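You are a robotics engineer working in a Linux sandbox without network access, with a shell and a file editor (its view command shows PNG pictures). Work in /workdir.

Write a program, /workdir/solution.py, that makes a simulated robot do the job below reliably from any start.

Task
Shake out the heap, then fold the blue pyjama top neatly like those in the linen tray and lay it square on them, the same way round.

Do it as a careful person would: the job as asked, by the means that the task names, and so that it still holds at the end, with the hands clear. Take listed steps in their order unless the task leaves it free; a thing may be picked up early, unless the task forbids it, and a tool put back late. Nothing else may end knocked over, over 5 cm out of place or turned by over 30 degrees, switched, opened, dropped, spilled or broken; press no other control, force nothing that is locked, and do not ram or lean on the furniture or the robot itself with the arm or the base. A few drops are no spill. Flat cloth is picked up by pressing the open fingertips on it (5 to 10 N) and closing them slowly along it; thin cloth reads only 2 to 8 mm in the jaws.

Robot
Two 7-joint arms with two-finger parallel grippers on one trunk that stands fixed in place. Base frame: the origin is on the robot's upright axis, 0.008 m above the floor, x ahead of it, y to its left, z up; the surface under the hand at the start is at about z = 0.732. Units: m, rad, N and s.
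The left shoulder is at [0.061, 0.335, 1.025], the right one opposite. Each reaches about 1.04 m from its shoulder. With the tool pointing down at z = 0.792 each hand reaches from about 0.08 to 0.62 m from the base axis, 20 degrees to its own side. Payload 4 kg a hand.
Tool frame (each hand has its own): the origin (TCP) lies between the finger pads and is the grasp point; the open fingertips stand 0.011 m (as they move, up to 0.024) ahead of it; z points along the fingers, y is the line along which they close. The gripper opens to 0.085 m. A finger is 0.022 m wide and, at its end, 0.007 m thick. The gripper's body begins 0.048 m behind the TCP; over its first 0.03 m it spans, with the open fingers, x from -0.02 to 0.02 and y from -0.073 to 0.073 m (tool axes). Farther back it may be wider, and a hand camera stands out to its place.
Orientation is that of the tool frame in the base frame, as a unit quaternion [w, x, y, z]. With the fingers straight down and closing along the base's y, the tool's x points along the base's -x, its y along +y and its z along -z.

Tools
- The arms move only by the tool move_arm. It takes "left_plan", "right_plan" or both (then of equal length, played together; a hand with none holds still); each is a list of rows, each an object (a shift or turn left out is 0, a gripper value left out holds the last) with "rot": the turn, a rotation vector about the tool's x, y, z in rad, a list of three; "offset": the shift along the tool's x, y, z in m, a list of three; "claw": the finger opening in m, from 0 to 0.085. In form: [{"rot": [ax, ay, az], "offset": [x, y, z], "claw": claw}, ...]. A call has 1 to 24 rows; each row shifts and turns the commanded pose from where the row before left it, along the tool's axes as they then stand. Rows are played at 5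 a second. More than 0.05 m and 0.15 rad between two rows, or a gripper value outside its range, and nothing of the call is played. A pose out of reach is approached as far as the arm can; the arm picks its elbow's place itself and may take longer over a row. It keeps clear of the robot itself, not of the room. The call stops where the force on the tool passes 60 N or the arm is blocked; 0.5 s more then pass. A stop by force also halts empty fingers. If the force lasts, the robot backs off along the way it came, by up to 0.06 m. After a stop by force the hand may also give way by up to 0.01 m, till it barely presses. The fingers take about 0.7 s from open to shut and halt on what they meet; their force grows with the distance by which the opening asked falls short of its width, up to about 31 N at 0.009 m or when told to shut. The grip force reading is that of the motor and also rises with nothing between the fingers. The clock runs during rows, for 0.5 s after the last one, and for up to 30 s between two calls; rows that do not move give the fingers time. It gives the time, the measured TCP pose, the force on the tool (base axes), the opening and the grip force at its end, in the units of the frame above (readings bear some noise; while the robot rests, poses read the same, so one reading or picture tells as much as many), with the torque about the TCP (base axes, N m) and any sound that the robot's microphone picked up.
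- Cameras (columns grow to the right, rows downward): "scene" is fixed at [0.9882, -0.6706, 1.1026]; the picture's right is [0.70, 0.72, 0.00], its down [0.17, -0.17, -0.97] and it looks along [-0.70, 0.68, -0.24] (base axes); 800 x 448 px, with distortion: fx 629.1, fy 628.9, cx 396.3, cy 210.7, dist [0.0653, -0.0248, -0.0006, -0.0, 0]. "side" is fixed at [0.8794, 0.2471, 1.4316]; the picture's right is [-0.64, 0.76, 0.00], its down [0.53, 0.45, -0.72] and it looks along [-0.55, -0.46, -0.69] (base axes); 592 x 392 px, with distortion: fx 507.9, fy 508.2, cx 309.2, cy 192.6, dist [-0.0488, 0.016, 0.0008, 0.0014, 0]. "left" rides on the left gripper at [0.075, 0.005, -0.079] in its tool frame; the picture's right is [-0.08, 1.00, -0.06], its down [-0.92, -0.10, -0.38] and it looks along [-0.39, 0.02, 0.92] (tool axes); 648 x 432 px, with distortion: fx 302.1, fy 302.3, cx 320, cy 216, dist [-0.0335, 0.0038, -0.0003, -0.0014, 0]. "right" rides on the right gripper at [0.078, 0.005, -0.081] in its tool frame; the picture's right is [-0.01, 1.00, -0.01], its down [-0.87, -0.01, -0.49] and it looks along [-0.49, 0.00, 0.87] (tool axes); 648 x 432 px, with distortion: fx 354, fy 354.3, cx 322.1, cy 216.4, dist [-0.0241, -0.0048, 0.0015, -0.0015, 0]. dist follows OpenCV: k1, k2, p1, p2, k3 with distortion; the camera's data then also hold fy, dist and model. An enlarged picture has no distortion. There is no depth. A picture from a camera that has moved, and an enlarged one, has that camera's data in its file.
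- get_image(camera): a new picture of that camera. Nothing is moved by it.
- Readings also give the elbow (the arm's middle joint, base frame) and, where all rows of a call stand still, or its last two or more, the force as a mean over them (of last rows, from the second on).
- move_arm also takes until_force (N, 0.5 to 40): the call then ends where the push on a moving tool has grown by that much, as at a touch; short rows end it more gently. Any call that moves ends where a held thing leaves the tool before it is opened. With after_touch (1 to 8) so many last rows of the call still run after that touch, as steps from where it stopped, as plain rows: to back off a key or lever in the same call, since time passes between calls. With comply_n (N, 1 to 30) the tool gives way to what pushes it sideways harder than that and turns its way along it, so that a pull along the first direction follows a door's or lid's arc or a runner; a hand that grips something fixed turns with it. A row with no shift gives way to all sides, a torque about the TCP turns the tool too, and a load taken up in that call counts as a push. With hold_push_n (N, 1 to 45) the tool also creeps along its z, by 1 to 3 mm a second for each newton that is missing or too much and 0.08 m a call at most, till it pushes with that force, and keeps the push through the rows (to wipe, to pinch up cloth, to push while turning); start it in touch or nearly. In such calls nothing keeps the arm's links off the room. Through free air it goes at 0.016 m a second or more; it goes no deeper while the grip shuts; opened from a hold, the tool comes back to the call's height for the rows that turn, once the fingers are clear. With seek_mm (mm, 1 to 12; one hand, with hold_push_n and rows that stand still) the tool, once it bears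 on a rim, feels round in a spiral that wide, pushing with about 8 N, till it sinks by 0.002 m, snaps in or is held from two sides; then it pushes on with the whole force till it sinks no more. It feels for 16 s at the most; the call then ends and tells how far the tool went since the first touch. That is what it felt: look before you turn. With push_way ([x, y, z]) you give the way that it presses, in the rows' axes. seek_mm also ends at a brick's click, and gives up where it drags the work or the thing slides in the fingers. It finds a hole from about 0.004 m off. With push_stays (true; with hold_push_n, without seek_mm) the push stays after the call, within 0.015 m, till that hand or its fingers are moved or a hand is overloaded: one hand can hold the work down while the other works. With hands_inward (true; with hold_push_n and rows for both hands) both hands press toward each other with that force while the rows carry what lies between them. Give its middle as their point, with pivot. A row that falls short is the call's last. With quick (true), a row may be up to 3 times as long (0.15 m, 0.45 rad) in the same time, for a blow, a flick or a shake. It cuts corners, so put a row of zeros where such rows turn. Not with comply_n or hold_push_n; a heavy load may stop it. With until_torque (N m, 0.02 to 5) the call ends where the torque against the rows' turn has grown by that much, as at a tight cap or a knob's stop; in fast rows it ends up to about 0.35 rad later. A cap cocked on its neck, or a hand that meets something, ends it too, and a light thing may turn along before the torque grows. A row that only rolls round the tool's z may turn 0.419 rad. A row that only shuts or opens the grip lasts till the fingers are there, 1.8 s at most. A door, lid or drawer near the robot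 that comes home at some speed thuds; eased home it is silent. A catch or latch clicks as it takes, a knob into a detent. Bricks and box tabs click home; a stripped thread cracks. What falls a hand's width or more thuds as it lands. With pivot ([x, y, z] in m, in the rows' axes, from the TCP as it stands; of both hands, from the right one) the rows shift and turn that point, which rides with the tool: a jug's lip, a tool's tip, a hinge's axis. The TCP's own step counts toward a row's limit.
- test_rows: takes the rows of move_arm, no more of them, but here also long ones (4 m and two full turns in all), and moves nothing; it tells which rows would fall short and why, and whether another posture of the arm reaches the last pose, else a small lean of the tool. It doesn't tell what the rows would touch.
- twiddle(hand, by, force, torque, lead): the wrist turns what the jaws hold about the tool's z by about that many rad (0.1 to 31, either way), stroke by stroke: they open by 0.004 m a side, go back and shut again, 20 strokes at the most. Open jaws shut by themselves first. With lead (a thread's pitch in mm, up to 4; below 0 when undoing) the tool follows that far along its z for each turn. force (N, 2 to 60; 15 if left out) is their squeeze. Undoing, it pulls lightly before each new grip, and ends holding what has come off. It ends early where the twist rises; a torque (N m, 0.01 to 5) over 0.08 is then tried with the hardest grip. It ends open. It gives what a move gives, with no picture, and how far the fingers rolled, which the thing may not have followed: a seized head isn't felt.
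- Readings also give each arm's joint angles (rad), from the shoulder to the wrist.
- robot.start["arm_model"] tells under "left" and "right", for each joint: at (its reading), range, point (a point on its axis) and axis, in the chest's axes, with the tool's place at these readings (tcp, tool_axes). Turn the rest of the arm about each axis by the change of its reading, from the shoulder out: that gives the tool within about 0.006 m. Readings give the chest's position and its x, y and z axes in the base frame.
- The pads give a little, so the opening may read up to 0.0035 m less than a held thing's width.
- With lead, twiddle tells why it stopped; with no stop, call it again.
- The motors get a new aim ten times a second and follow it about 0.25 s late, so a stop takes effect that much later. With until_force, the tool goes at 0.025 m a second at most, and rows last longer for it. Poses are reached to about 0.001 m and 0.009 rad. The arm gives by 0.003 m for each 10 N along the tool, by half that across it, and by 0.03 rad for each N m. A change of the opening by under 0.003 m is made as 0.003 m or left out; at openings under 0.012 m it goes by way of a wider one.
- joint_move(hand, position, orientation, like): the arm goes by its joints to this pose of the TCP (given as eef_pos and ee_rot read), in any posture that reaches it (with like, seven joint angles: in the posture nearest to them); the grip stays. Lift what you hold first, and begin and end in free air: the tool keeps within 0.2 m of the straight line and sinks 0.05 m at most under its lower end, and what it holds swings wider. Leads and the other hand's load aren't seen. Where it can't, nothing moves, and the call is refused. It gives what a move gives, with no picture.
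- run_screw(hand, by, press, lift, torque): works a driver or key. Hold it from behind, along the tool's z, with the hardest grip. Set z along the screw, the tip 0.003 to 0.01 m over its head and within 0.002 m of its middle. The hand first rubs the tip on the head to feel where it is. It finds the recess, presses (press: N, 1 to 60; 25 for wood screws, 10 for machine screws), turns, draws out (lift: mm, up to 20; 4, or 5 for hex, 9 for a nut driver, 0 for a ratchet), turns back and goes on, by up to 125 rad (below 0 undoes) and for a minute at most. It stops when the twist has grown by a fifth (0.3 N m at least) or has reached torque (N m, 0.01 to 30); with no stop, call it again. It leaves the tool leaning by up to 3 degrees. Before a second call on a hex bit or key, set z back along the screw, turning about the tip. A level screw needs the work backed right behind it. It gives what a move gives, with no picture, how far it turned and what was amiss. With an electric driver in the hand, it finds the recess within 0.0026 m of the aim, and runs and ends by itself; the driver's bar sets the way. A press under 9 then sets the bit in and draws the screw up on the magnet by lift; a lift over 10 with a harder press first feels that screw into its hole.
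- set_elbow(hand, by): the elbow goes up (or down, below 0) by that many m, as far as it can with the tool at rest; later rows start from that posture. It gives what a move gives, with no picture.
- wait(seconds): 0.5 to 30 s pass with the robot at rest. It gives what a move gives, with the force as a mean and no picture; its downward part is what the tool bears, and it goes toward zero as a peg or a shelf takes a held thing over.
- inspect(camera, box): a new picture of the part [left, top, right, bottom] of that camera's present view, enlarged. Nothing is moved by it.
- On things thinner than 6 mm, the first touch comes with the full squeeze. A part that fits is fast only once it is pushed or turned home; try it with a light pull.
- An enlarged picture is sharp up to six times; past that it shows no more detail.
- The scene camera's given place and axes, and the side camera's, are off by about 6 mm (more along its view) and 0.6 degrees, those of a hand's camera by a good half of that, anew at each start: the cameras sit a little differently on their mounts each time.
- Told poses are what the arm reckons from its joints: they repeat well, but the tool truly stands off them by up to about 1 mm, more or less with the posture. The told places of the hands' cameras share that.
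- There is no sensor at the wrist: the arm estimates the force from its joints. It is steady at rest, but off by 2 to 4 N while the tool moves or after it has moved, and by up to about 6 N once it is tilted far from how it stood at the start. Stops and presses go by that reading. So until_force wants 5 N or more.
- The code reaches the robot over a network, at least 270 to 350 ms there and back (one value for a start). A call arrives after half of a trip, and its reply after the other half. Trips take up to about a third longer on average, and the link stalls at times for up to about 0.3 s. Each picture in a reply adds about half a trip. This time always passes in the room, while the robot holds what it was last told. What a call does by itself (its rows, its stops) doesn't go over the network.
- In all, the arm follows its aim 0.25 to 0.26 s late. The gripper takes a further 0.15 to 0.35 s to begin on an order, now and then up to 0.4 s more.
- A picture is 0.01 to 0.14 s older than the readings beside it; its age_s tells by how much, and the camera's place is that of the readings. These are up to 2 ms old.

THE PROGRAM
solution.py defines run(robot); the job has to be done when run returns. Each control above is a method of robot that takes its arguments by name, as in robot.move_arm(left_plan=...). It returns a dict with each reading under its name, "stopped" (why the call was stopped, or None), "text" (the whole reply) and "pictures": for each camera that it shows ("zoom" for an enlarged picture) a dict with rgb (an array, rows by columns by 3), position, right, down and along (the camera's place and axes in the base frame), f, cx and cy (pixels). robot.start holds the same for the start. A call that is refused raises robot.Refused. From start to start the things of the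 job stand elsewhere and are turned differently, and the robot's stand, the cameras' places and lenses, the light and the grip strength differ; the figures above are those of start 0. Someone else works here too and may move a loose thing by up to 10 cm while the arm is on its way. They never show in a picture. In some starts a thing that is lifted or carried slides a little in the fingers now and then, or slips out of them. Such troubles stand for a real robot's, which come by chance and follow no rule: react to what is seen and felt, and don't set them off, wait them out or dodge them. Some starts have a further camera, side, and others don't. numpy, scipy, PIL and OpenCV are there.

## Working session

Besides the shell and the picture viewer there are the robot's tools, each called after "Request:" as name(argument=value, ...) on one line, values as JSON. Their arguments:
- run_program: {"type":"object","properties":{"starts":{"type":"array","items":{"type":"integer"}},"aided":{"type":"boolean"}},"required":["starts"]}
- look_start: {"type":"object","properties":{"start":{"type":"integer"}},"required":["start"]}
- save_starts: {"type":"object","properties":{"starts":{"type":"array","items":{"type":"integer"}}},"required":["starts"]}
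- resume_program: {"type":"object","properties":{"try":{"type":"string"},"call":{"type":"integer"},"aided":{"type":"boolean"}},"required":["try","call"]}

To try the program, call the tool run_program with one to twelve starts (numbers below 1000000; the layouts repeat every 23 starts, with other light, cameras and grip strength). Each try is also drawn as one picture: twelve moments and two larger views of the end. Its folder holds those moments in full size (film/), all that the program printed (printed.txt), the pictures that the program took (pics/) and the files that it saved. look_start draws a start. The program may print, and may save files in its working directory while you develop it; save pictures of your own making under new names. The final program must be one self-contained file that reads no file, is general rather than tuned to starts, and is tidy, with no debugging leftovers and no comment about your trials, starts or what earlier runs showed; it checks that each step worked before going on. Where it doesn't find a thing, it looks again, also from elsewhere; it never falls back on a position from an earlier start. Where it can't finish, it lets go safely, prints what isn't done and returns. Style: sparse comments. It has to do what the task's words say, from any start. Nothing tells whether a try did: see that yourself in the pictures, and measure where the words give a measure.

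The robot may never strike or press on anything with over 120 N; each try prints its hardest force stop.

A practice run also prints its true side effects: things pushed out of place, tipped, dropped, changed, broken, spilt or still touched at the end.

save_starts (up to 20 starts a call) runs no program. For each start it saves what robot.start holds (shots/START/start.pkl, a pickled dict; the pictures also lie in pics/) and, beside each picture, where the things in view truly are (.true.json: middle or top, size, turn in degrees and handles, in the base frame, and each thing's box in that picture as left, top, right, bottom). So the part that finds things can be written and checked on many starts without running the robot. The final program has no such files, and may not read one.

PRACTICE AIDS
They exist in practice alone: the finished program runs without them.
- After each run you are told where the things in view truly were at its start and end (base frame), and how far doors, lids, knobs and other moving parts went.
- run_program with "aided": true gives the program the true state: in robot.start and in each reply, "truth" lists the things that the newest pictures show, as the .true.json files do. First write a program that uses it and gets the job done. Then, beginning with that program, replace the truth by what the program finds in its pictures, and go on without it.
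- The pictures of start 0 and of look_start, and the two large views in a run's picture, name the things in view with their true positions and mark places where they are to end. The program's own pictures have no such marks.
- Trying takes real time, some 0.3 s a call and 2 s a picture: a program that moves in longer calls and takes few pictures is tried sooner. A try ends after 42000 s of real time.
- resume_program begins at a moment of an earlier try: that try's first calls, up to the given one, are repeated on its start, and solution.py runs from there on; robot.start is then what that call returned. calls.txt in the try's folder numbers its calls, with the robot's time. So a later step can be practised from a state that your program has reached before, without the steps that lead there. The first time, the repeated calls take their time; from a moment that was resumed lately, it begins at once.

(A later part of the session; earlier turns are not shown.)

View /workdir/view/a.jpg

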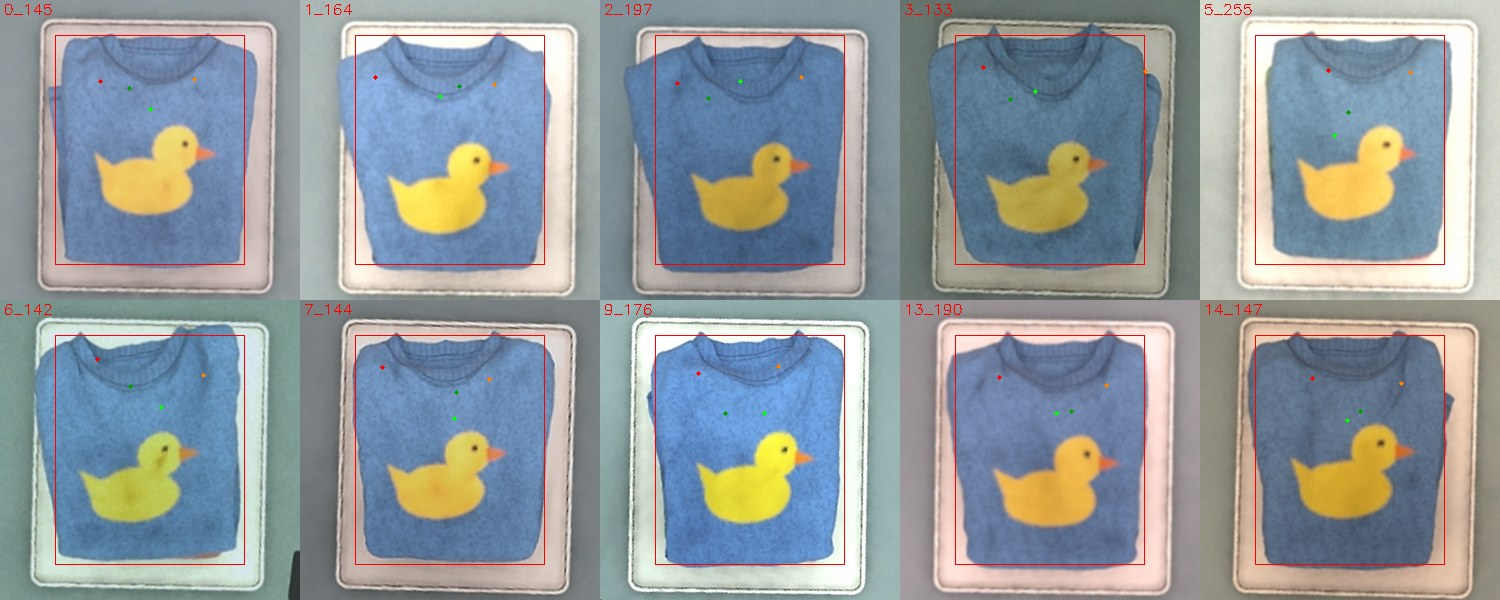

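```bash
cd /workdir/dev; ls; wc -l a_motion.py b_view.py b2_shirt.py c_room.py d_hands.py e_job.py z_dev.py build.py x5.py; cat build.py x5.py z_dev.py
```

```text
a_motion.py
acts.py
b2_shirt.py
b_view.py
build.py
c_room.py
chain.py
crop.py
d_hands.py
data.py
e_job.py
ed.py
firsts.py
hang.py
lg.sh
looks.pkl
meas.py
mock.py
moved.py
old
ortho.py
pk.py
seq.py
sh.py
sights.py
t10.py
t11.py
t12.py
t13.py
t14.py
t15.py
t16.py
t17.py
t18.py
t6.py
t7.py
t8.py
t9.py
vis0.py
x1.py
x2.py
x3.py
x4.py
x5.py
z_dev.py
  228 a_motion.py
  130 b_view.py
  110 b2_shirt.py
  273 c_room.py
  195 d_hands.py
  271 e_job.py
   39 z_dev.py
   43 build.py
    7 x5.py
 1296 total
import sys,pickle,os
os.chdir('/workdir/dev')
MAIN="""
def run(robot):
    pick(robot); job = Job(robot)
    for step in (job.work, job.return_tray, job.return_tub, job.retire):
        try:
            step()
        except Stuck as error:
            print("Not done:", error)
"""
def build(variants,main=MAIN,default=None):
    T={round(float(pickle.load(open(f'../shots/{s}/start.pkl','rb'))['pictures']['left']['f']),1):v for s,v in variants.items()}
    assert len(T)==len(variants)
    src=''.join(open(f).read() for f in ['a_motion.py','b_view.py','b2_shirt.py','c_room.py','d_hands.py','e_job.py'])
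    src+=f'''

def pick(robot):
    global VAR
    VAR={T!r}.get(round(float(robot.start['pictures']['left']['f']),1),{default!r}); print(VAR)
def SAVE(b):
    import pickle; pickle.dump(dict(z=b.z,tints=b.tints,lane=(b.lane.origin,b.lane.head),corner=(b.corner.origin,b.corner.head),depth=b.depth,pile=(b.pile.frame.origin,b.pile.frame.head,b.pile.size,b.pile.top)),open('room.pkl','wb'))
def PEEK():
    try: SPY.get_image(camera='side')
    except Exception: SPY.get_image(camera='right')
    SPY.get_image(camera='scene')
'''+main+open('z_dev.py').read()
    compile(src,'s','exec'); open('../solution.py','w').write(src)

def resume(run,var,body):
    R=pickle.load(open(f'../runs/{run}/room.pkl','rb'))
    main=f"""
from numpy import array,float32
def revive(robot):
    R={R!r}
    b=Job(robot); b.z=R['z']; b.tints=R['tints']; b.lane=Frame(*R['lane']); b.corner=Frame(*R['corner']); b.depth=R['depth']
    p=R['pile']; b.pile=Pile(Frame(p[0],p[1]),p[2],p[3]); b.held=[]; SAVE(b)
    return b
def run(robot):
    global VAR
    VAR={var!r}; print(VAR); b=revive(robot)
"""+''.join('    '+l+'\n' for l in body.strip('\n').split('\n'))
    build({},main)
from build import *
V=dict(attempts=2,accept=9,narrow=0.017,taper=1,edge=0.03,packet_gap=0.055,packet_stretch=0.014)
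if __name__=='__main__':
    T={}
    for i,s in enumerate([0,1,2,3,4,5,6,7,9,11,13,14]):
        T[s]=dict(V,narrow=(0.013,0.021)[i%2],packet_stretch=(0.012,0.022)[i//2%2],packet_gap=(0.045,0.055)[i//6])
    build(T)


import time as _time, pickle as _pickle
np.set_printoptions(precision=3,suppress=True,linewidth=250)
class _Spy:
    def __init__(s,robot):
        s.r=robot; s.Refused=robot.Refused; s.start=dict(robot.start); s.n=0; s.t0=_time.time(); s.things={}; s.f=open('log.txt','w')
        s.note(robot.start)
    def note(s,r):
        t=r.get('truth')
        if isinstance(t,dict): t=t.get('things')
        for o in t or []: s.things[o['name']]=o
    def __getattr__(s,name):
        def f(**kw):
            r=getattr(s.r,name)(**kw); s.n+=1; s.note(r)
            line=f"#{s.n} [{_time.time()-s.t0:.0f}s] t={r.get('time')} {name} "+' '.join(f'{k}={len(v) if k.endswith("plan") else v}' for k,v in kw.items() if k not in('like','orientation','position'))
            for c,p in r.get('pictures',{}).items():
                q=dict(p); q['rgb']=cv2.imencode('.png',p['rgb'])[1]
                _pickle.dump((q,r.get('truth'),{k:v for k,v in r.items() if k not in('pictures','truth','text')}),open(f'shot_{s.n:03d}_{kw.get("camera",c)}.pkl','wb'))
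            if name not in('get_image','inspect','test_rows'):
                for h in HANDS:
                    if h+'_plan' in kw or kw.get('hand')==h or name=='wait':
                        line+=f" | {h[0].upper()} {np.array(r[h+'_eef_pos'])} F{np.array(r[h+'_contact_force'])} w{r[h+'_width']*1000:.1f} ey{r[h+'_elbow'][1]:.2f} q{np.round(r[h+'_joint angles'],1)}"
                for l in r['text'].split('\n'):
                    if not l.startswith(('left_','right_','time','chest','left joints allow','right joints allow','truth','stops so')): line+='\n      !! '+l[:200]
            s.f.write(line+'\n'); s.f.flush()
            return r
        return f
_run=run
_print=print
def run(robot):
    global print, SPY
    SPY=_Spy(robot)
    def print(*a):
        _print('   >>',*a,file=SPY.f,flush=True)
    try: _run(SPY)
    except Exception:
        import traceback; print(traceback.format_exc()); _print(traceback.format_exc()[-400:])
    _print('real',round(_time.time()-SPY.t0))
```

```bash
cd /workdir/dev; cat e_job.py
```

```text
def along(bar, path, stretch=0.0):
    """Bars ahead of a bar, each from its distance, height and roll."""
    return [Bar(*(bar[:2] + ahead * way(bar.head)), height, bar.head, bar.span + stretch, roll) for ahead, height, roll in path]


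class Spreader(Hands):
    """From a heap to a top that lies flat, front up, with its collar away from the robot."""

    held = ()
    spreads = 0

    def over(self, ahead, aside, height, turned, span):
        return Bar(*self.lane.out([ahead, aside]), height, self.lane.head + turned, span)

    def trail(self, place, height=0.014):
        """Lift the top with one hand, shake it and draw it out across the table."""
        poses = self.plan_pinch([place], height=height)
        self.pinch(poses, 0.05)
        hand, = poses
        tip, rot = self.hold(hand)
        start, end = self.lane.out([[0.36, -0.13 * SIDE[hand] - 0.02], [0.1, 0.2 * SIDE[hand] - 0.02]])
        stops = [{hand: Hold(at(start + part * (end - start), self.z + level), rot)}
                 for part, level in ((0, 0.58), (0.1, 0.36), (0.4, 0.22), (0.7, 0.08), (1, 0.02))]
        lift = self.route([{hand: Hold(tip + 0.3 * UP, rot)}, stops[0]], 15, 0.08)
        self.carry(*lift, *self.shake(lift[-1]))
        self.carry(*self.route(stops[1:], 10))
        self.held, self.spreads = [end], 0
        self.let_go([hand])

    def hang(self, span=None):
        """Lift what both hands hold, spread it to a span or till it is taut, and shake it; gives the span."""
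        bar = self.bar()
        high = self.over(0.25, -0.04, 0.5, 0, span or bar.span + 0.015)
        self.carry(*self.sweep([bar, bar._replace(height=0.13), high], 25, 0.08))
        if span is None and high.span < 0.45:
            apart = at(self.lane.axes[1], 0) * (0.47 - high.span) / 2
            self.carry({**{hand: To(self.pos(hand) + SIDE[hand] * apart) for hand in HANDS}, "step": 0.0025}, until_force=5)
            high = high._replace(span=self.bar().span - 0.012)
        slack = self.sweep([self.bar(), high._replace(span=high.span - 0.015)], 25)
        self.carry(*slack, *self.shake(slack[-1]))
        return high.span

    def lay(self, path, turned, span):
        self.carry(*self.sweep([self.bar(), *(self.over(*place, turned, span) for place in path)], 10))
        self.held = [self.hold(hand).tip[:2] for hand in HANDS]
        self.let_go(HANDS)

    def spread(self, places):
        self.pinch(self.plan_pinch(places), 0.05)
        self.spreads += 1
        span = self.hang()
        aside = min(0, 0.19 - span / 2)
        self.lay([(0.46, aside, 0.45), (0.44, aside, 0.3), (0.2, aside, 0.07), (0.07, aside, 0.02)], 0, span)

    def print_is_ahead(self, span):
        """Show the top, hanging by its hem, to the scene camera: is its front on the side away from the robot?"""
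        toward = self.lane.into(self.robot.start["pictures"]["scene"]["position"]) - [0.26, 0]
        turned = np.clip(wrap(heading(toward) + 45, 180) - 45, -90, 0)
        bar = self.over(0.26, -0.03, 0.43, turned, span)
        self.carry(*self.sweep([self.bar(), bar], 20, 0.07))
        view = View(self.picture("scene"))
        across, up = np.meshgrid(np.linspace(-0.07, 0.07, 29), np.linspace(-0.06, 0.06, 25) + HEM[0] - PRINT)
        points = at(bar, self.z + bar.height) + across[..., None] * at(way(bar.head + 90), 0) + up[..., None] * UP
        tints = cv2.remap(view.tint.sum(axis=2), view.pixels(points).astype(np.float32), None, cv2.INTER_LINEAR)
        print("print share", (tints < -0.35).mean(), (tints > 0.2).mean(), turned)  # DBG
        return ((tints < -0.35).mean() > 0.06) == (toward @ way(turned) > 0)

    def spread_by_hem(self, places, front_up):
        """Lay the top front up: along the lane if it hangs that way round, or else across it."""
        self.pinch(self.plan_pinch(places, [HANDS] if front_up else None), 0.036)
        span = self.hang(2 * HEM[1] - 0.032)
        if front_up or self.print_is_ahead(span):
            self.lay([(0.47, -0.015, 0.44), (0.45, -0.015, 0.33), (0.15, -0.01, 0.08), (0.042, -0.01, 0.035)], 0, span)
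        else:
            self.lay([(0.25, 0.215, 0.43), (0.25, 0.205, 0.33), (0.25, -0.08, 0.08), (0.25, -0.18, 0.035)], -90, span)

    def spread_by_shoulders(self, mask, frame):
        """Let the hem and sides fall open, and lay the top as it lay."""
        points = GRID[depth_in(mask) > 0.016]
        places = [points[np.linalg.norm(frame.into(points) - (SHOULDER - [PRINT, 0]) * [1, side], axis=1).argmin()] for side in (1, -1)]
        self.pinch(self.plan_pinch(places, [HANDS]), 0.04)
        span = self.hang(dist(*places) - 0.005)
        self.lay([(0.0, 0, 0.42), (0.015, 0, 0.31), (0.285, 0, 0.09), (0.385, 0, 0.045)], 0, span)

    def is_free(self, place):
        """Whether a place is on the bare table, clear of its edge, the wall, the parked tub and the tray."""
        off_tray = (np.abs(self.pile.frame.into(place)) > self.pile.size / 2 + 0.08).any()
        return off_tray and 0.005 < self.corner.into(place)[0] < 0.5 and self.clearance(at(place, self.z)) > 0.055

    def open_up(self, mask, misses):
        """One step from however the top lies toward lying open; another one after each miss."""
        def fresh(place):
            return min([dist(place, other) for other in self.held], default=1)

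        def promise(corner):
            return fresh(corner[0]) - 0.5 * corner[1]

        found = sorted((corner for corner in corners(mask) if self.is_free(corner[0])), key=promise, reverse=True)
        if not found or misses % 4 == 3:
            place = GRID.reshape(-1, 2)[depth_in(mask).argmax()]
            return self.trail(place, 0.035 if self.is_free(place) else self.pile.top - self.z + 0.035)
        hem = square_end(mask, [place for place, _ in found if fresh(place) > 0.04])
        if hem and misses < 2:
            return self.spread_by_hem(hem_places(mask, hem), False)
        pairs = [(a, b) for a, b in itertools.combinations(found, 2) if dist(a[0], b[0]) > 0.28 and fresh(a[0]) > 0.1]
        if self.held and pairs and misses < 2 and self.spreads < 2:
            a, b = max(pairs, key=lambda pair: dist(pair[0][0], pair[1][0]) + 0.4 * sum(map(promise, pair)))
            return self.spread([a[0], b[0]])
        return self.trail(found[misses // 2 % len(found)][0])

    def flatten(self):
        """Gives the sight of the flat top and its frame."""
        misses, leeway = 0, 0.0
        for cycle in range(16):
            sight = self.look()
            frame = front_frame(sight)
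            turned = abs(wrap(frame.head - self.lane.head)) if frame else 180
            if cycle and turned < 15 and rumple(sight, frame) < leeway and self.is_free(frame.out([0.12, 0.08])):
                return sight, frame
            try:
                hem = hem_places(sight.mask, frame) if frame else ()
                if turned > 115 or misses > 1:
                    self.open_up(sight.mask, misses)
                elif turned < 45 and (self.held and frame.into(self.held[0])[0] < 0 or not all(map(self.is_free, hem))):
                    self.spread_by_shoulders(sight.mask, frame)
                    leeway += 0.003
                else:
                    self.spread_by_hem(hem, True)
                misses = 0
            except Stuck as error:
                print("Trying again:", error)
                misses += 1
                self.put_down()
        raise Stuck("the top could not be spread out flat")

    def put_down(self):
        """Lower whatever the hands still hold onto the table and let go."""
        hands = [hand for hand in HANDS if HELD < self.width(hand) < 0.018 and self.hold(hand).tip[2] > self.z + 0.09]
        with contextlib.suppress(Stuck):
            if len(hands) == 1:
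                hand, = hands
                self.withdraw({OTHER[hand]: self.rest(OTHER[hand])})
                self.go(*self.route([{hand: Hold(at(self.lane.out([0.25, aside * SIDE[hand]]), self.z + height), self.rot(hand))}
                                     for aside, height in ((-0.1, 0.5), (0.15, 0.03))], 10))
                self.held = [self.hold(hand).tip[:2]]
            elif hands:
                self.go(*self.sweep([self.bar(), self.bar()._replace(height=0.09)], 10))
        with contextlib.suppress(Stuck):
            self.let_go(HANDS)


class Job(Spreader):
    def take_crease(self, mask, crease, yaws, inward, gap, thickness, drift=0):
        """Pinch all layers at both ends of a crease, a frame that faces the part which is to stay on top."""
        points = crease.into(GRID[mask])
        line = points[np.abs(points[:, 0]) < 0.005, 1]
        places = crease.out([[0, line.max() - inward], [0, line.min() + inward]])
        self.pinch(self.plan_pinch(places, [HANDS], dict(zip(HANDS, yaws)), 0.008), gap, drift * gap / 2 * crease.axes[0])
        thin = [hand for hand in HANDS if self.width(hand) < thickness]
        if thin:
            self.knead(thin, gap * np.array([0.5, 1, 0.75, 0.5, 0.25, 0]), 10)
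        return self.bar()

    def tuck(self, mask, frame, side):
        """Lift a side of the top along the axis of a frame and lay it down with the sleeve beneath."""
        depth = 0.0225
        bar = self.take_crease(mask, Frame(frame.origin, frame.head - 90 * side), [frame.head] * 2, 0.028, 2 * depth, 0.003, 1)
        radius = self.pile.size[1] - 0.01 - depth
        up = [(radius * (1 - cos), 1.08 * radius * sin, 0) for cos, sin in map(way, (25, 50, 80))]
        down = [(0.068, 0.118, 10), (0.075 - depth, 0.07 - depth, 25), (0.02, 0.022, 25), (0, 0.017, 12)]
        legs = self.sweep([bar, *along(bar, up + down, 0.01)], step=0.027)
        self.carry(*legs[:3])
        self.carry(*legs[3:])
        self.stroke_off(bar, 0.02, depth + 0.03, 0.005)
        return self.look()

    def tuck_sides(self, sight, frame, leeway):
        """Fold both sides under; if an edge does not come out straight and in its place, shake the top open again."""
        width, taper = self.pile.size[1] - VAR["narrow"], VAR["taper"]
        crease = Frame(frame.out([0, width / 2 - 0.007]), frame.head - taper)
        for side in (1, -1):
            sight = self.tuck(sight.mask, crease, side)
            if sight.mark is None:
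                raise Stuck("a side fell over the front")
            ahead, aside = edge_of(sight.mask, crease, side).T
            slope, level = stats.theilslopes(aside, ahead)[:2]
            edge = Frame(crease.out([0, level]), crease.head + heading([1, slope]))
            flaws = [np.abs(aside - level - slope * ahead).max(), edge.into(sight.mark)[1] + side * width / 2, 0.12 * slope]
            print("edge", np.array([level, *flaws]))  # DBG
            if np.abs(flaws).max() > leeway:
                self.spread_by_shoulders(sight.mask, Frame(sight.mark, frame.head))
                self.spread_by_hem(hem_places(self.look().mask, self.lane), True)
                raise Stuck("a side was not folded straight")
            crease = Frame(edge.out([0, 0.004 - width]), edge.head + 2 * taper)
        self.held = ()

    def stack(self):
        """Lift the strip by its middle, so that it folds in half, and lay it on the pile."""
        self.find_pile([])
        SAVE(self)  # DBG
        pile, depth, stretch, roll = self.pile, VAR["packet_gap"] / 2, VAR["packet_stretch"], 20
        length = pile.size[0] + 0.007
        top = (self.feel("right", pile.frame.out([-0.04, 0]), pile.top) or pile.top) - self.z
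        self.pile = pile._replace(top=self.z + top)
        mask = self.close_look(self.lane.out([0.28, 0]), self.z + 0.012).mask
        frame, size = tight_box(outline(mask), self.lane.head)
        print("strip", size, frame.head, mask.sum() * CELL ** 2 / size.prod(), top, pile.top - self.z)  # DBG
        if np.abs(size / [2, 1] - pile.size).max() > 0.035:
            raise Stuck("the top does not lie as it was folded")
        ahead, aside = frame.into(GRID[mask]).T
        crease = Frame(frame.out([ahead[np.abs(aside) < 0.015].max() - length, 0]), frame.head)
        bar = self.take_crease(mask, crease, frame.head + np.array([90, -90]), VAR["edge"], 2 * depth, 0.0055)
        end = Bar(*pile.frame.out([depth - 0.005 - pile.size[0] / 2, 0]), 0, wrap(pile.frame.head), bar.span)
        drop, low = length + 0.005 - depth, top + 0.027
        up = along(bar, [(0, drop + 0.03, 0), (0, top + drop + 0.04, 15)], stretch)
        down = along(end, [(drop + 0.005, top + drop + 0.04, 35), (drop, top + drop, 40), (0.025, low + 0.015, roll), (0, low, roll)], stretch)
        legs = self.sweep([bar, *up, *down], step=0.026)
        self.carry(*legs[:3])
        PEEK()  # DBG
        self.carry(*legs[3:])
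        PEEK()  # DBG
        self.stroke_off(end, 0.032, depth + 0.035, 0.012)

    def untidiness(self):
        """How far the top on the pile is from neat, as a share of what is allowed."""
        sight = self.close_look(self.pile.frame.origin, self.pile.top + 0.012)
        if sight.mark is None:
            return np.inf
        frame, size, ring = self.pile.frame, self.pile.size + 0.014, outline(sight.mask)
        sides = [side * edge_of(sight.mask, frame, side)[:, 1] for side in (1, -1)]
        sides.append(edge_of(sight.mask, Frame(frame.origin, frame.head + 90), 1)[:, 1])
        low, high = frame.into(ring).min(axis=0), frame.into(ring).max(axis=0)
        centre = (low[1] + high[1]) / 2
        mark = frame.into(sight.mark) - [high[0] + PRINT - COLLAR[0], centre]
        collar = collar_middle(sight.mask, frame) - centre
        flaws = np.r_[np.r_[high - size / 2, -low - size / 2, high - low - size, mark] / 0.025, collar / 0.02,
                      [(edge.max() - np.median(edge)) / 0.015 for edge in sides]]
        print("untidy", flaws)  # DBG
        PEEK()  # DBG
        return np.abs(flaws).max()

    def press(self):
        """Press down the corners by which the top was held."""
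        for side in (1, -1):
            self.feel("right", self.pile.frame.out([0.012 - self.pile.size[0] / 2, side * 0.058]), self.pile.top + 0.015)

    def work(self):
        self.find_pile(self.survey().values())
        for attempt in range(VAR["attempts"]):
            try:
                self.return_tray()
                if not self.tub:
                    self.park_tub()
                self.find_lane()
                SAVE(self)  # DBG
                self.tuck_sides(*self.flatten(), 0.014 + 0.001 * attempt)
                self.find_pile([])
                tray = self.push_tray(self.lane.out([self.lane.into(self.pile.frame.origin)[0], -0.32]))
                self.stack()
                self.untidiness(); self.press()  # DBG
                if self.untidiness() < VAR["accept"] + 0.04 * attempt and dist(self.find_tray()[0].origin, tray.origin) < 0.012:
                    return
            except (Stuck, ValueError) as error:
                print("Trying again:", error)
                self.put_down()
        raise Stuck("the top does not lie neatly folded on the pile")

    def retire(self):
        self.withdraw({hand: self.rest(hand) for hand in HANDS})
```

```bash
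cd /workdir/dev; cat a_motion.py b_view.py b2_shirt.py
```

```text
"""Shake out the blue pyjama top, fold it like those in the linen tray and lay it on them."""
import contextlib
import itertools
from collections import namedtuple

import cv2
import numpy as np
from scipy import ndimage, optimize, spatial, stats
from scipy.spatial.transform import Rotation

HANDS = ("left", "right")
OTHER = {"left": "right", "right": "left"}
SIDE = {"left": 1, "right": -1}
UP = np.array([0.0, 0.0, 1.0])
OPEN = 0.085
TIP = 0.024
HELD = 0.0008
UPPER_ARM, FOREARM, WRIST = 0.421, 0.314, 0.31
GIRTH = np.array([0.05] * 6 + [0.045] * 4 + [0.04, 0.02, 0.025])
TABLE_Z = 0.738
TUB_HEIGHT = 0.09

To = namedtuple("To", "pos rot claw", defaults=(None, None, None))


class Stuck(Exception):
    """A step that cannot be done."""


def unit(v):
    return np.asarray(v, float) / (np.linalg.norm(v) + 1e-12)


def dist(a, b):
    return float(np.linalg.norm(np.subtract(a, b)))


def at(xy, z):
    return np.array([xy[0], xy[1], z], float)


def way(degrees):
    return np.array([np.cos(np.radians(degrees)), np.sin(np.radians(degrees))])


def heading(v):
    return float(np.degrees(np.arctan2(v[1], v[0])))


def wrap(degrees, period=360):
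    return (degrees + period / 2) % period - period / 2


def turn(v):
    return cv2.Rodrigues(np.asarray(v, float))[0]


def rotvec(rot):
    return Rotation.from_matrix(rot).as_rotvec()


def aim(head, tilt, spin=0.0):
    """Tool axes: fingers tilted from straight down toward the heading, camera on that side."""
    h, t, s = np.radians([head, tilt, spin])
    return turn([0, 0, h]) @ turn([0, -t, 0]) @ np.diag([1.0, -1, -1]) @ turn([0, 0, s])


def spine(elbow, wrist, pos, fingers, camera):
    """Points along the forearm and hand, and at the camera; GIRTH gives their radii."""
    return np.concatenate([np.linspace(elbow, wrist, 6), np.linspace(wrist, pos - 0.08 * fingers, 6)[1:],
                           [pos, pos - 0.095 * fingers + 0.075 * camera]])


class Arm:
    def __init__(self, start, hand):
        model = start["arm_model"][hand]
        axes, chest = np.array(start["chest axes"]), np.array(start["chest position"])
        self.zero = np.array(model["at"])
        self.low, self.high = np.array(model["range"]).T
        self.points = np.array(model["point"]) @ axes + chest
        self.axes = np.array([unit(a) for a in model["axis"]]) @ axes
        self.tcp = np.array(model["tcp"]) @ axes + chest
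        self.tool = (np.array(model["tool_axes"]) @ axes).T

    def forward(self, q):
        rot, shift, points, axes = np.eye(3), np.zeros(3), [], []
        for point, axis, angle in zip(self.points, self.axes, q - self.zero):
            points.append(rot @ point + shift)
            axes.append(rot @ axis)
            rot = rot @ turn(axis * angle)
            shift = points[-1] - rot @ point
        return rot @ self.tcp + shift, rot @ self.tool, np.array(points), np.array(axes)

    def solve(self, q, pos, rot, rounds=30, free=1):
        """The joints nearest to q for a pose, and by how much they miss it."""
        q = np.array(q, float)
        for _ in range(rounds):
            p, r, points, axes = self.forward(q)
            miss = np.r_[pos - p, rotvec(rot @ r.T)]
            if np.abs(miss).max() < 1e-3:
                break
            jac = np.vstack([np.cross(axes, p - points).T, axes.T]) * free
            dq = jac.T @ np.linalg.solve(jac @ jac.T + 1e-4 * np.eye(6), miss)
            q = np.clip(q + dq * min(1, 0.3 / np.abs(dq).max()), self.low, self.high)
        return q, np.abs(miss).max()


class Body:
    """Both arms, moved by poses in the base frame."""

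    def __init__(self, robot):
        self.robot = robot
        self.state = robot.start
        self.arms = {hand: Arm(robot.start, hand) for hand in HANDS}
        self.tightest = ""

    def pos(self, hand):
        return np.array(self.state[hand + "_eef_pos"], float)

    def rot(self, hand):
        return Rotation.from_quat(np.roll(self.state[hand + "_ee_rot"], -1)).as_matrix()

    def width(self, hand):
        return self.state[hand + "_width"]

    def joints(self, hand):
        return np.array(self.state[hand + "_joint angles"], float)

    def clearance(self, points):
        return np.ones(np.shape(points)[:-1])

    def call(self, name, **arguments):
        try:
            reply = getattr(self.robot, name)(**arguments)
        except self.robot.Refused as refusal:
            raise Stuck(f"a move was refused ({refusal})") from refusal
        self.state = {**self.state, **reply}
        return reply

    def rows(self, legs):
        """Cut legs, each {hand: To, "step": m a row, "rows": at least}, into poses a row apart."""
        pose = {hand: To(self.pos(hand), self.rot(hand)) for hand in HANDS}
        path = [pose]
        for leg in legs:
            step, count, moves = leg.get("step", 0.048), leg.get("rows", 1), {}
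            for hand in HANDS:
                to, now = leg.get(hand, To()), path[-1][hand]
                shift = np.zeros(3) if to.pos is None else to.pos - now.pos
                twist = np.zeros(3) if to.rot is None else rotvec(now.rot.T @ to.rot)
                size = max(np.linalg.norm(shift) / step, np.linalg.norm(twist) / max(3 * step, 0.1))
                count = max(count, int(np.ceil(size)))
                moves[hand] = now, shift, twist, to.claw
            for part in np.arange(1, count + 1) / count:
                path.append({hand: To(now.pos + part * shift, now.rot @ turn(part * twist), claw)
                             for hand, (now, shift, twist, claw) in moves.items()})
        return path

    def strain(self, *legs):
        """How near legs come to joint ends, the room or the other arm: 0 is easy, 1 is too near."""
        q = {hand: self.joints(hand) for hand in HANDS}
        worst, excused = (0.0, ""), {}
        for pose in self.rows(legs):
            spines, strains = [], {}
            for hand, arm in self.arms.items():
                pos, rot, _ = pose[hand]
                q[hand], miss = arm.solve(q[hand], pos, rot, 8)
                joints = arm.forward(q[hand])[2]
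                spines.append(spine(joints[3], joints[5], pos, rot[:, 2], rot[:, 0]))
                strains[f"the {hand} arm's reach"] = (miss - 0.001) / 0.003
                strains[f"the {hand} arm's joints"] = 0.9 - np.minimum(q[hand] - arm.low, arm.high - q[hand]).min() / 0.2
            strains["the wall or the tub"] = (0.07 - (self.clearance(spines) - GIRTH).min()) / 0.05
            strains["the other arm"] = (0.06 - (spatial.distance.cdist(*spines) - np.add.outer(GIRTH, GIRTH)).min()) / 0.05
            for name, strain in strains.items():
                worst = max(worst, (strain - excused.setdefault(name, max(strain - 0.85, 0)), name))
            if worst[0] >= 1:
                break
        self.tightest = worst[1]
        return worst[0]

    def go(self, *legs, **options):
        """Play legs; False if the arms were stopped or fell short."""
        hands = [hand for hand in HANDS if any(hand in leg for leg in legs)]
        if self.strain(*legs) >= 1:
            print("BARRED", self.tightest, len(legs))  # DBG
            for hand in hands:
                if self.pos(hand)[2] > TABLE_Z + 0.2:
                    self.unwind(hand, self.pos(hand), self.rot(hand), 0.1)
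            if self.strain(*legs) >= 1:
                if len(legs) == 1:
                    raise Stuck(f"a move is barred by {self.tightest}")
                return all(self.go(leg, **options) for leg in legs)
        path = self.rows(legs)
        plans = {hand: [] for hand in hands}
        for before, after in zip(path, path[1:]):
            for hand in hands:
                a, b = before[hand], after[hand]
                row = {"offset": (a.rot.T @ (b.pos - a.pos)).tolist(), "rot": rotvec(a.rot.T @ b.rot).round(7).tolist()}
                plans[hand].append(row if b.claw is None else {**row, "claw": float(b.claw)})
        if any(leg.get("step", 0) > 0.048 for leg in legs):
            options["quick"] = True
        for first in range(0, len(path) - 1, 24):
            part = {hand + "_plan": plans[hand][first:first + 24] for hand in hands}
            if self.call("move_arm", **part, **options)["stopped"]:
                return False
        return all(dist(self.pos(hand), path[-1][hand].pos) < 0.02 for hand in hands)

    def unwind(self, hand, pos, rot, slack=0.45):
        """Go to a pose with the elbow up and the wrist in the middle of its range."""
        arm = self.arms[hand]
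        wrist = pos - WRIST * rot[:, 2] - arm.points[1]
        ahead = arm.forward([0, 0.3, 0, 1.2, 0, 1.2, 0])[0] - arm.points[1]
        swing = arm.axes[0, 2] * np.radians(heading(wrist) - heading(ahead))
        like, miss = arm.solve([swing, 0.3, 0, 1.2, 0, 1.2, 0], pos, rot, free=[1, 1, 0.3, 1, 1, 1, 1])
        if miss > 0.003 or dist(pos, self.pos(hand)) < 0.01 and np.abs(like - self.joints(hand)).max() < slack:
            return
        quat = np.roll(Rotation.from_matrix(rot).as_quat(), 1)
        self.call("joint_move", hand=hand, position=pos.tolist(), orientation=quat.tolist(), like=like.tolist())

    def withdraw(self, poses):
        """Take empty hands to poses in free air, by their joints where the straight way is barred."""
        lift = {hand: To(self.pos(hand) + 0.08 * UP, None, OPEN) for hand in poses}
        singly = [{hand: pose, "step": 0.14} for hand, pose in poses.items()]
        ways = [[{**poses, "step": 0.14}], [lift, *singly], [lift, *singly[::-1]]]
        self.go(*next((legs for legs in ways if self.strain(*legs) < 1), [lift]))
        for hand, pose in poses.items():
            self.unwind(hand, pose.pos, pose.rot)
            if dist(self.pos(hand), pose.pos) > 0.03:
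                raise Stuck(f"the {hand} hand did not get clear")


def disc(radius):
    return cv2.getStructuringElement(cv2.MORPH_ELLIPSE, (2 * radius + 1, 2 * radius + 1))


def morph(mask, operation, radius):
    return cv2.morphologyEx(mask.astype(np.uint8), operation, disc(radius)) > 0


def largest(mask):
    labels, count = ndimage.label(mask)
    return labels == 1 + np.argmax(np.bincount(labels.ravel())[1:]) if count else mask


def middle(mask):
    return np.argwhere(mask).mean(axis=0)[::-1]


CELL = 0.002
GRID = np.stack(np.meshgrid(np.arange(1.32, 0.26, -CELL), np.arange(0.68, -0.8, -CELL), indexing="ij"), -1)


def cells(points):
    """Column and row of base-frame points in the top-down grid."""
    return ((GRID[0, 0] - np.asarray(points)[..., :2]) / CELL)[..., ::-1]


def sample(layer, points):
    return ndimage.map_coordinates(layer, np.moveaxis(cells(points), -1, 0)[::-1], order=1, mode="nearest")


def filled(*polygons):
    mask = np.zeros(GRID.shape[:2], np.uint8)
    for polygon in polygons:
        cv2.fillPoly(mask, [np.round(cells(polygon) * 8).astype(np.int32)], 1, shift=3)
    return mask > 0


def depth_in(mask):
    """Distance to the mask's outline, below 0 outside."""
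    inner, outer = (cv2.distanceTransform(m.astype(np.uint8), cv2.DIST_L2, 5) for m in (mask, ~mask))
    return np.where(mask, inner - 0.5, 0.5 - outer) * CELL


def outline(mask):
    ring = max(cv2.findContours(mask.astype(np.uint8), cv2.RETR_EXTERNAL, cv2.CHAIN_APPROX_NONE)[0], key=len)
    return GRID[ring[:, 0, 1], ring[:, 0, 0]]


class Frame:
    """A place and heading on the table; its axes point ahead and to the left."""

    def __init__(self, origin, head):
        self.origin, self.head = np.array(origin[:2], float), head
        self.axes = np.array([way(head), way(head + 90)])

    def out(self, points):
        return self.origin + np.asarray(points, float) @ self.axes

    def into(self, points):
        return (np.asarray(points, float)[..., :2] - self.origin) @ self.axes.T


def box_round(points, head):
    """Middle frame and size of the box round points at a heading."""
    frame = Frame(points.mean(axis=0), head)
    low, high = np.percentile(frame.into(points), [0.1, 99.9], axis=0)
    return Frame(frame.out((low + high) / 2), head), high - low


def tight_box(points, head, leeway=20):
    """Middle frame and size of the smallest box round points, near a heading."""
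    return min((box_round(points, h) for h in head + np.arange(-leeway, leeway, 0.5)), key=lambda box: box[1].prod())


def edge_of(mask, frame, side):
    """Points along the left (1) or right (-1) edge of a mask, in a frame, without its ends."""
    ahead, aside = frame.into(outline(mask)).T
    stations = np.linspace(ahead.min() + 0.012, ahead.max() - 0.03, 30)
    return np.array([[station, side * (side * aside[np.abs(ahead - station) < 0.007]).max()] for station in stations])


class View:
    """A picture with its camera. Tints are log(B/G) and log(G/R), less those of the table top."""

    def __init__(self, picture, table_tint=(0.0, 0.0)):
        self.rgb = np.asarray(picture["rgb"])
        self.origin = np.array(picture["position"], float)
        self.axes = np.array([picture[name] for name in ("right", "down", "along")], float)
        self.lens = np.array([[picture["f"], 0, picture["cx"]],
                              [0, picture.get("fy", picture["f"]), picture["cy"]], [0, 0, 1]], float)
        self.warp = np.array(picture.get("dist", np.zeros(5)), float)
        smooth = cv2.GaussianBlur(self.rgb.astype(np.float32), (0, 0), 0.9)
        logs = np.log(smooth + 6)
        self.tint = np.dstack([logs[..., 2] - logs[..., 1], logs[..., 1] - logs[..., 0]]) - np.float32(table_tint)
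        self.light = smooth.max(axis=2)

    def pixels(self, points):
        local = (np.asarray(points, float) - self.origin) @ self.axes.T
        x, y = (local[..., i] / np.maximum(local[..., 2], 1e-4) for i in (0, 1))
        k1, k2, p1, p2 = self.warp[:4]
        r2 = x * x + y * y
        gain = 1 + k1 * r2 + k2 * r2 * r2
        bent = np.stack([x * gain + 2 * p1 * x * y + p2 * (r2 + 2 * x * x),
                         y * gain + 2 * p2 * x * y + p1 * (r2 + 2 * y * y)], -1)
        return np.where((r2 < 2.8)[..., None], bent * np.diag(self.lens)[:2] + self.lens[:2, 2], -1e4)

    def rays(self, pixels):
        flat = cv2.undistortPoints(np.array(pixels, float).reshape(-1, 1, 2), self.lens, self.warp)[:, 0]
        return np.c_[flat, np.ones(len(flat))] @ self.axes

    def on_plane(self, pixels, point, normal=UP):
        rays = self.rays(pixels)
        return self.origin + rays * ((point - self.origin) @ normal / (rays @ normal))[:, None]

    def from_above(self, layer, z):
        """A layer of the picture on the top-down grid, as if all lay at height z."""
        where = self.pixels(np.dstack([GRID, np.full(GRID.shape[:2], z)])).astype(np.float32)
        flat = cv2.remap(layer.astype(np.float32), where, None, cv2.INTER_LINEAR)
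        return flat > 0.5 if layer.dtype == bool else flat

    def table(self):
        return (np.hypot(self.tint[..., 0], self.tint[..., 1]) < 0.045) & (self.light > 45) & (self.light < 251)

    def blue(self):
        return (self.tint[..., 0] + 0.4 * self.tint[..., 1] > 0.13) & (self.light > 25)

    def yellow(self):
        return (self.tint[..., 0] + self.tint[..., 1] < -0.42) & (self.tint[..., 0] < -0.32) & (self.light > 70)


# A flat top, from its middle: toward the collar, and to the left.
NECK, COLLAR, SHOULDER, CUFF_TOP, CUFF_END, ARMPIT, HEM = HALF = np.array(
    [[0.195, 0.02], [0.207, 0.054], [0.164, 0.134], [0.091, 0.25], [0.012, 0.193], [0.022, 0.159], [-0.207, 0.153]])
PRINT = 0.05
SLEEVES_OUT, SLEEVES_IN = (np.vstack([half, half[::-1] * [1, -1]]) for half in (HALF, np.delete(HALF, [3, 4], axis=0)))
BODY_RING = np.vstack([np.linspace(a, b, int(dist(a, b) / 0.02) + 1, endpoint=False)
                       for a, b in zip(SLEEVES_IN, np.roll(SLEEVES_IN, -1, axis=0))])
PATTERN_SPOT = np.array([0.8, 0.0])
PATTERN_DEPTHS = [depth_in(filled(pattern + PATTERN_SPOT)) for pattern in (SLEEVES_OUT, SLEEVES_IN)]

Sight = namedtuple("Sight", "mask mark")


def mirror_axis(mask, guess):
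    """The frame, near a guess, in whose axis the body and collar of a flat top are best mirrored."""
    ring, inside = outline(mask), depth_in(mask)
    ahead, aside = guess.into(ring).T
    ring = ring[(ahead < -0.03) & (ahead > -0.17) | (ahead > 0.1) & (np.abs(aside) < 0.11)]

    def frame(values):
        return Frame(guess.out([0, values[0]]), guess.head + values[1])

    def misses(values):
        return sample(inside, frame(values).out(frame(values).into(ring) * [1, -1]))

    fits = [optimize.least_squares(misses, [0, turned], x_scale=[1, 400], loss="soft_l1", f_scale=0.003) for turned in (-8, 8)]
    return frame(min(fits, key=lambda fit: fit.cost).x)


def front_frame(sight):
    """The frame at the print, heading toward the collar, if the top lies open with its front up; else None."""
    if sight.mark is None:
        return None
    ring, inside, centre = outline(sight.mask)[::6], depth_in(sight.mask), GRID[sight.mask].mean(axis=0)

    def misses(values):
        frame, scale = Frame(values, values[2]), values[3]
        outer, inner = (sample(depth, frame.into(ring) / scale + PATTERN_SPOT) for depth in PATTERN_DEPTHS)
        return np.r_[np.minimum(outer, 0) + np.maximum(inner, 0), np.minimum(sample(inside, frame.out(scale * BODY_RING)), 0),
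                     2 * (frame.into(sight.mark) - [PRINT, 0]), 0.5 * (scale - 1)]

    fit = min((optimize.least_squares(misses, [*centre, head, 1], x_scale=[1, 1, 200, 4], max_nfev=15)
               for head in range(0, 360, 45)), key=lambda fit: fit.cost)
    frame = Frame(fit.x, wrap(fit.x[2]))
    print("fit", np.array([np.sqrt(2 * fit.cost / len(ring)), fit.x[3], dist(frame.into(sight.mark), [PRINT, 0])]))  # DBG
    if np.sqrt(2 * fit.cost / len(ring)) > 0.016 or fit.x[3] < 0.88 or dist(frame.into(sight.mark), [PRINT, 0]) > 0.05:
        return None
    frame = mirror_axis(sight.mask, frame)
    return Frame(frame.out(frame.into(sight.mark) * [1, 0]), frame.head)


def rumple(sight, frame):
    """By how much an open top falls short of its full length, width and hem corners, or its print lies off its axis."""
    ahead, aside = frame.into(GRID[sight.mask]).T
    hem = max(ahead[np.abs(aside - station) < 0.01].min(initial=0) for station in (-0.12, 0, 0.12))
    corner = min((side * aside - ahead).max() for side in (1, -1))
    width = np.ptp(aside[np.abs(ahead + 0.12) < 0.004])
    flaws = [COLLAR[0] - HEM[0] - (ahead.max() - hem), 2 * HEM[1] - width - 0.01,
             PRINT - HEM[0] + HEM[1] - corner - 0.025, abs(frame.into(sight.mark)[1]) - 0.008]
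    print("rumple", np.array(flaws))  # DBG
    return max(flaws)


def corners(mask, reach=0.035):
    """Places just inside the corners of a silhouette, each with the share of cloth round it, sharpest first."""
    ring, points, found = outline(mask), GRID[mask], []
    window = disc(round(reach / CELL)).astype(np.float32)
    share = sample(cv2.filter2D(mask.astype(np.float32), -1, window / window.sum()), ring)
    share = ndimage.gaussian_filter1d(share, 2, mode="wrap")
    for i in np.argsort(share):
        if share[i] <= min(share[i - 1], share[(i + 1) % len(ring)]) and (share[i] < 0.44 or len(found) < 3):
            inward = points[np.linalg.norm(points - ring[i], axis=1) < reach].mean(axis=0) - ring[i]
            place = ring[i] + 0.02 * unit(inward)
            if all(dist(place, other) > 0.04 for other, _ in found):
                found.append((place, share[i]))
    return found


def square_end(mask, places):
    """The frame, heading inward, between two of some corners that bound an end shaped like the hem; or None."""
    ring, best, least = outline(mask), None, 0.0125
    for left, right in itertools.permutations(places, 2):
        frame = Frame((left + right) / 2, heading(left - right) - 90)
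        ahead, aside = frame.into(ring).T
        misfit = np.minimum(ahead, dist(left, right) / 2 - np.abs(aside))[ahead < 0.12].std()
        if 1.4 < dist(left, right) / HEM[1] < 2.05 and ahead.max() > 0.25 and misfit < least:
            best, least = frame, misfit
    return best


def hem_places(mask, frame):
    """Where to pinch the left and right ends of the hem, for a frame that heads away from it."""
    points = GRID[depth_in(mask) > 0.011]
    return [points[np.argmax(frame.into(points) @ [-1, side])] for side in (1, -1)]


def collar_middle(mask, frame):
    """How far to the left of a frame's axis the notch between the two tips of the collar lies."""
    ahead, aside = frame.into(outline(mask)).T

    def peak(station, leeway):
        return ahead[np.abs(aside - station) < leeway].max(initial=0)

    def notch(centre):
        steps = [peak(centre + side * COLLAR[1], 0.009) - peak(centre + side * 0.6 * COLLAR[1], 0.003) for side in (1, -1)]
        return min(steps) + np.minimum(steps, 0.012).sum()

    return max(np.arange(-0.04, 0.041, 0.002), key=notch)
```

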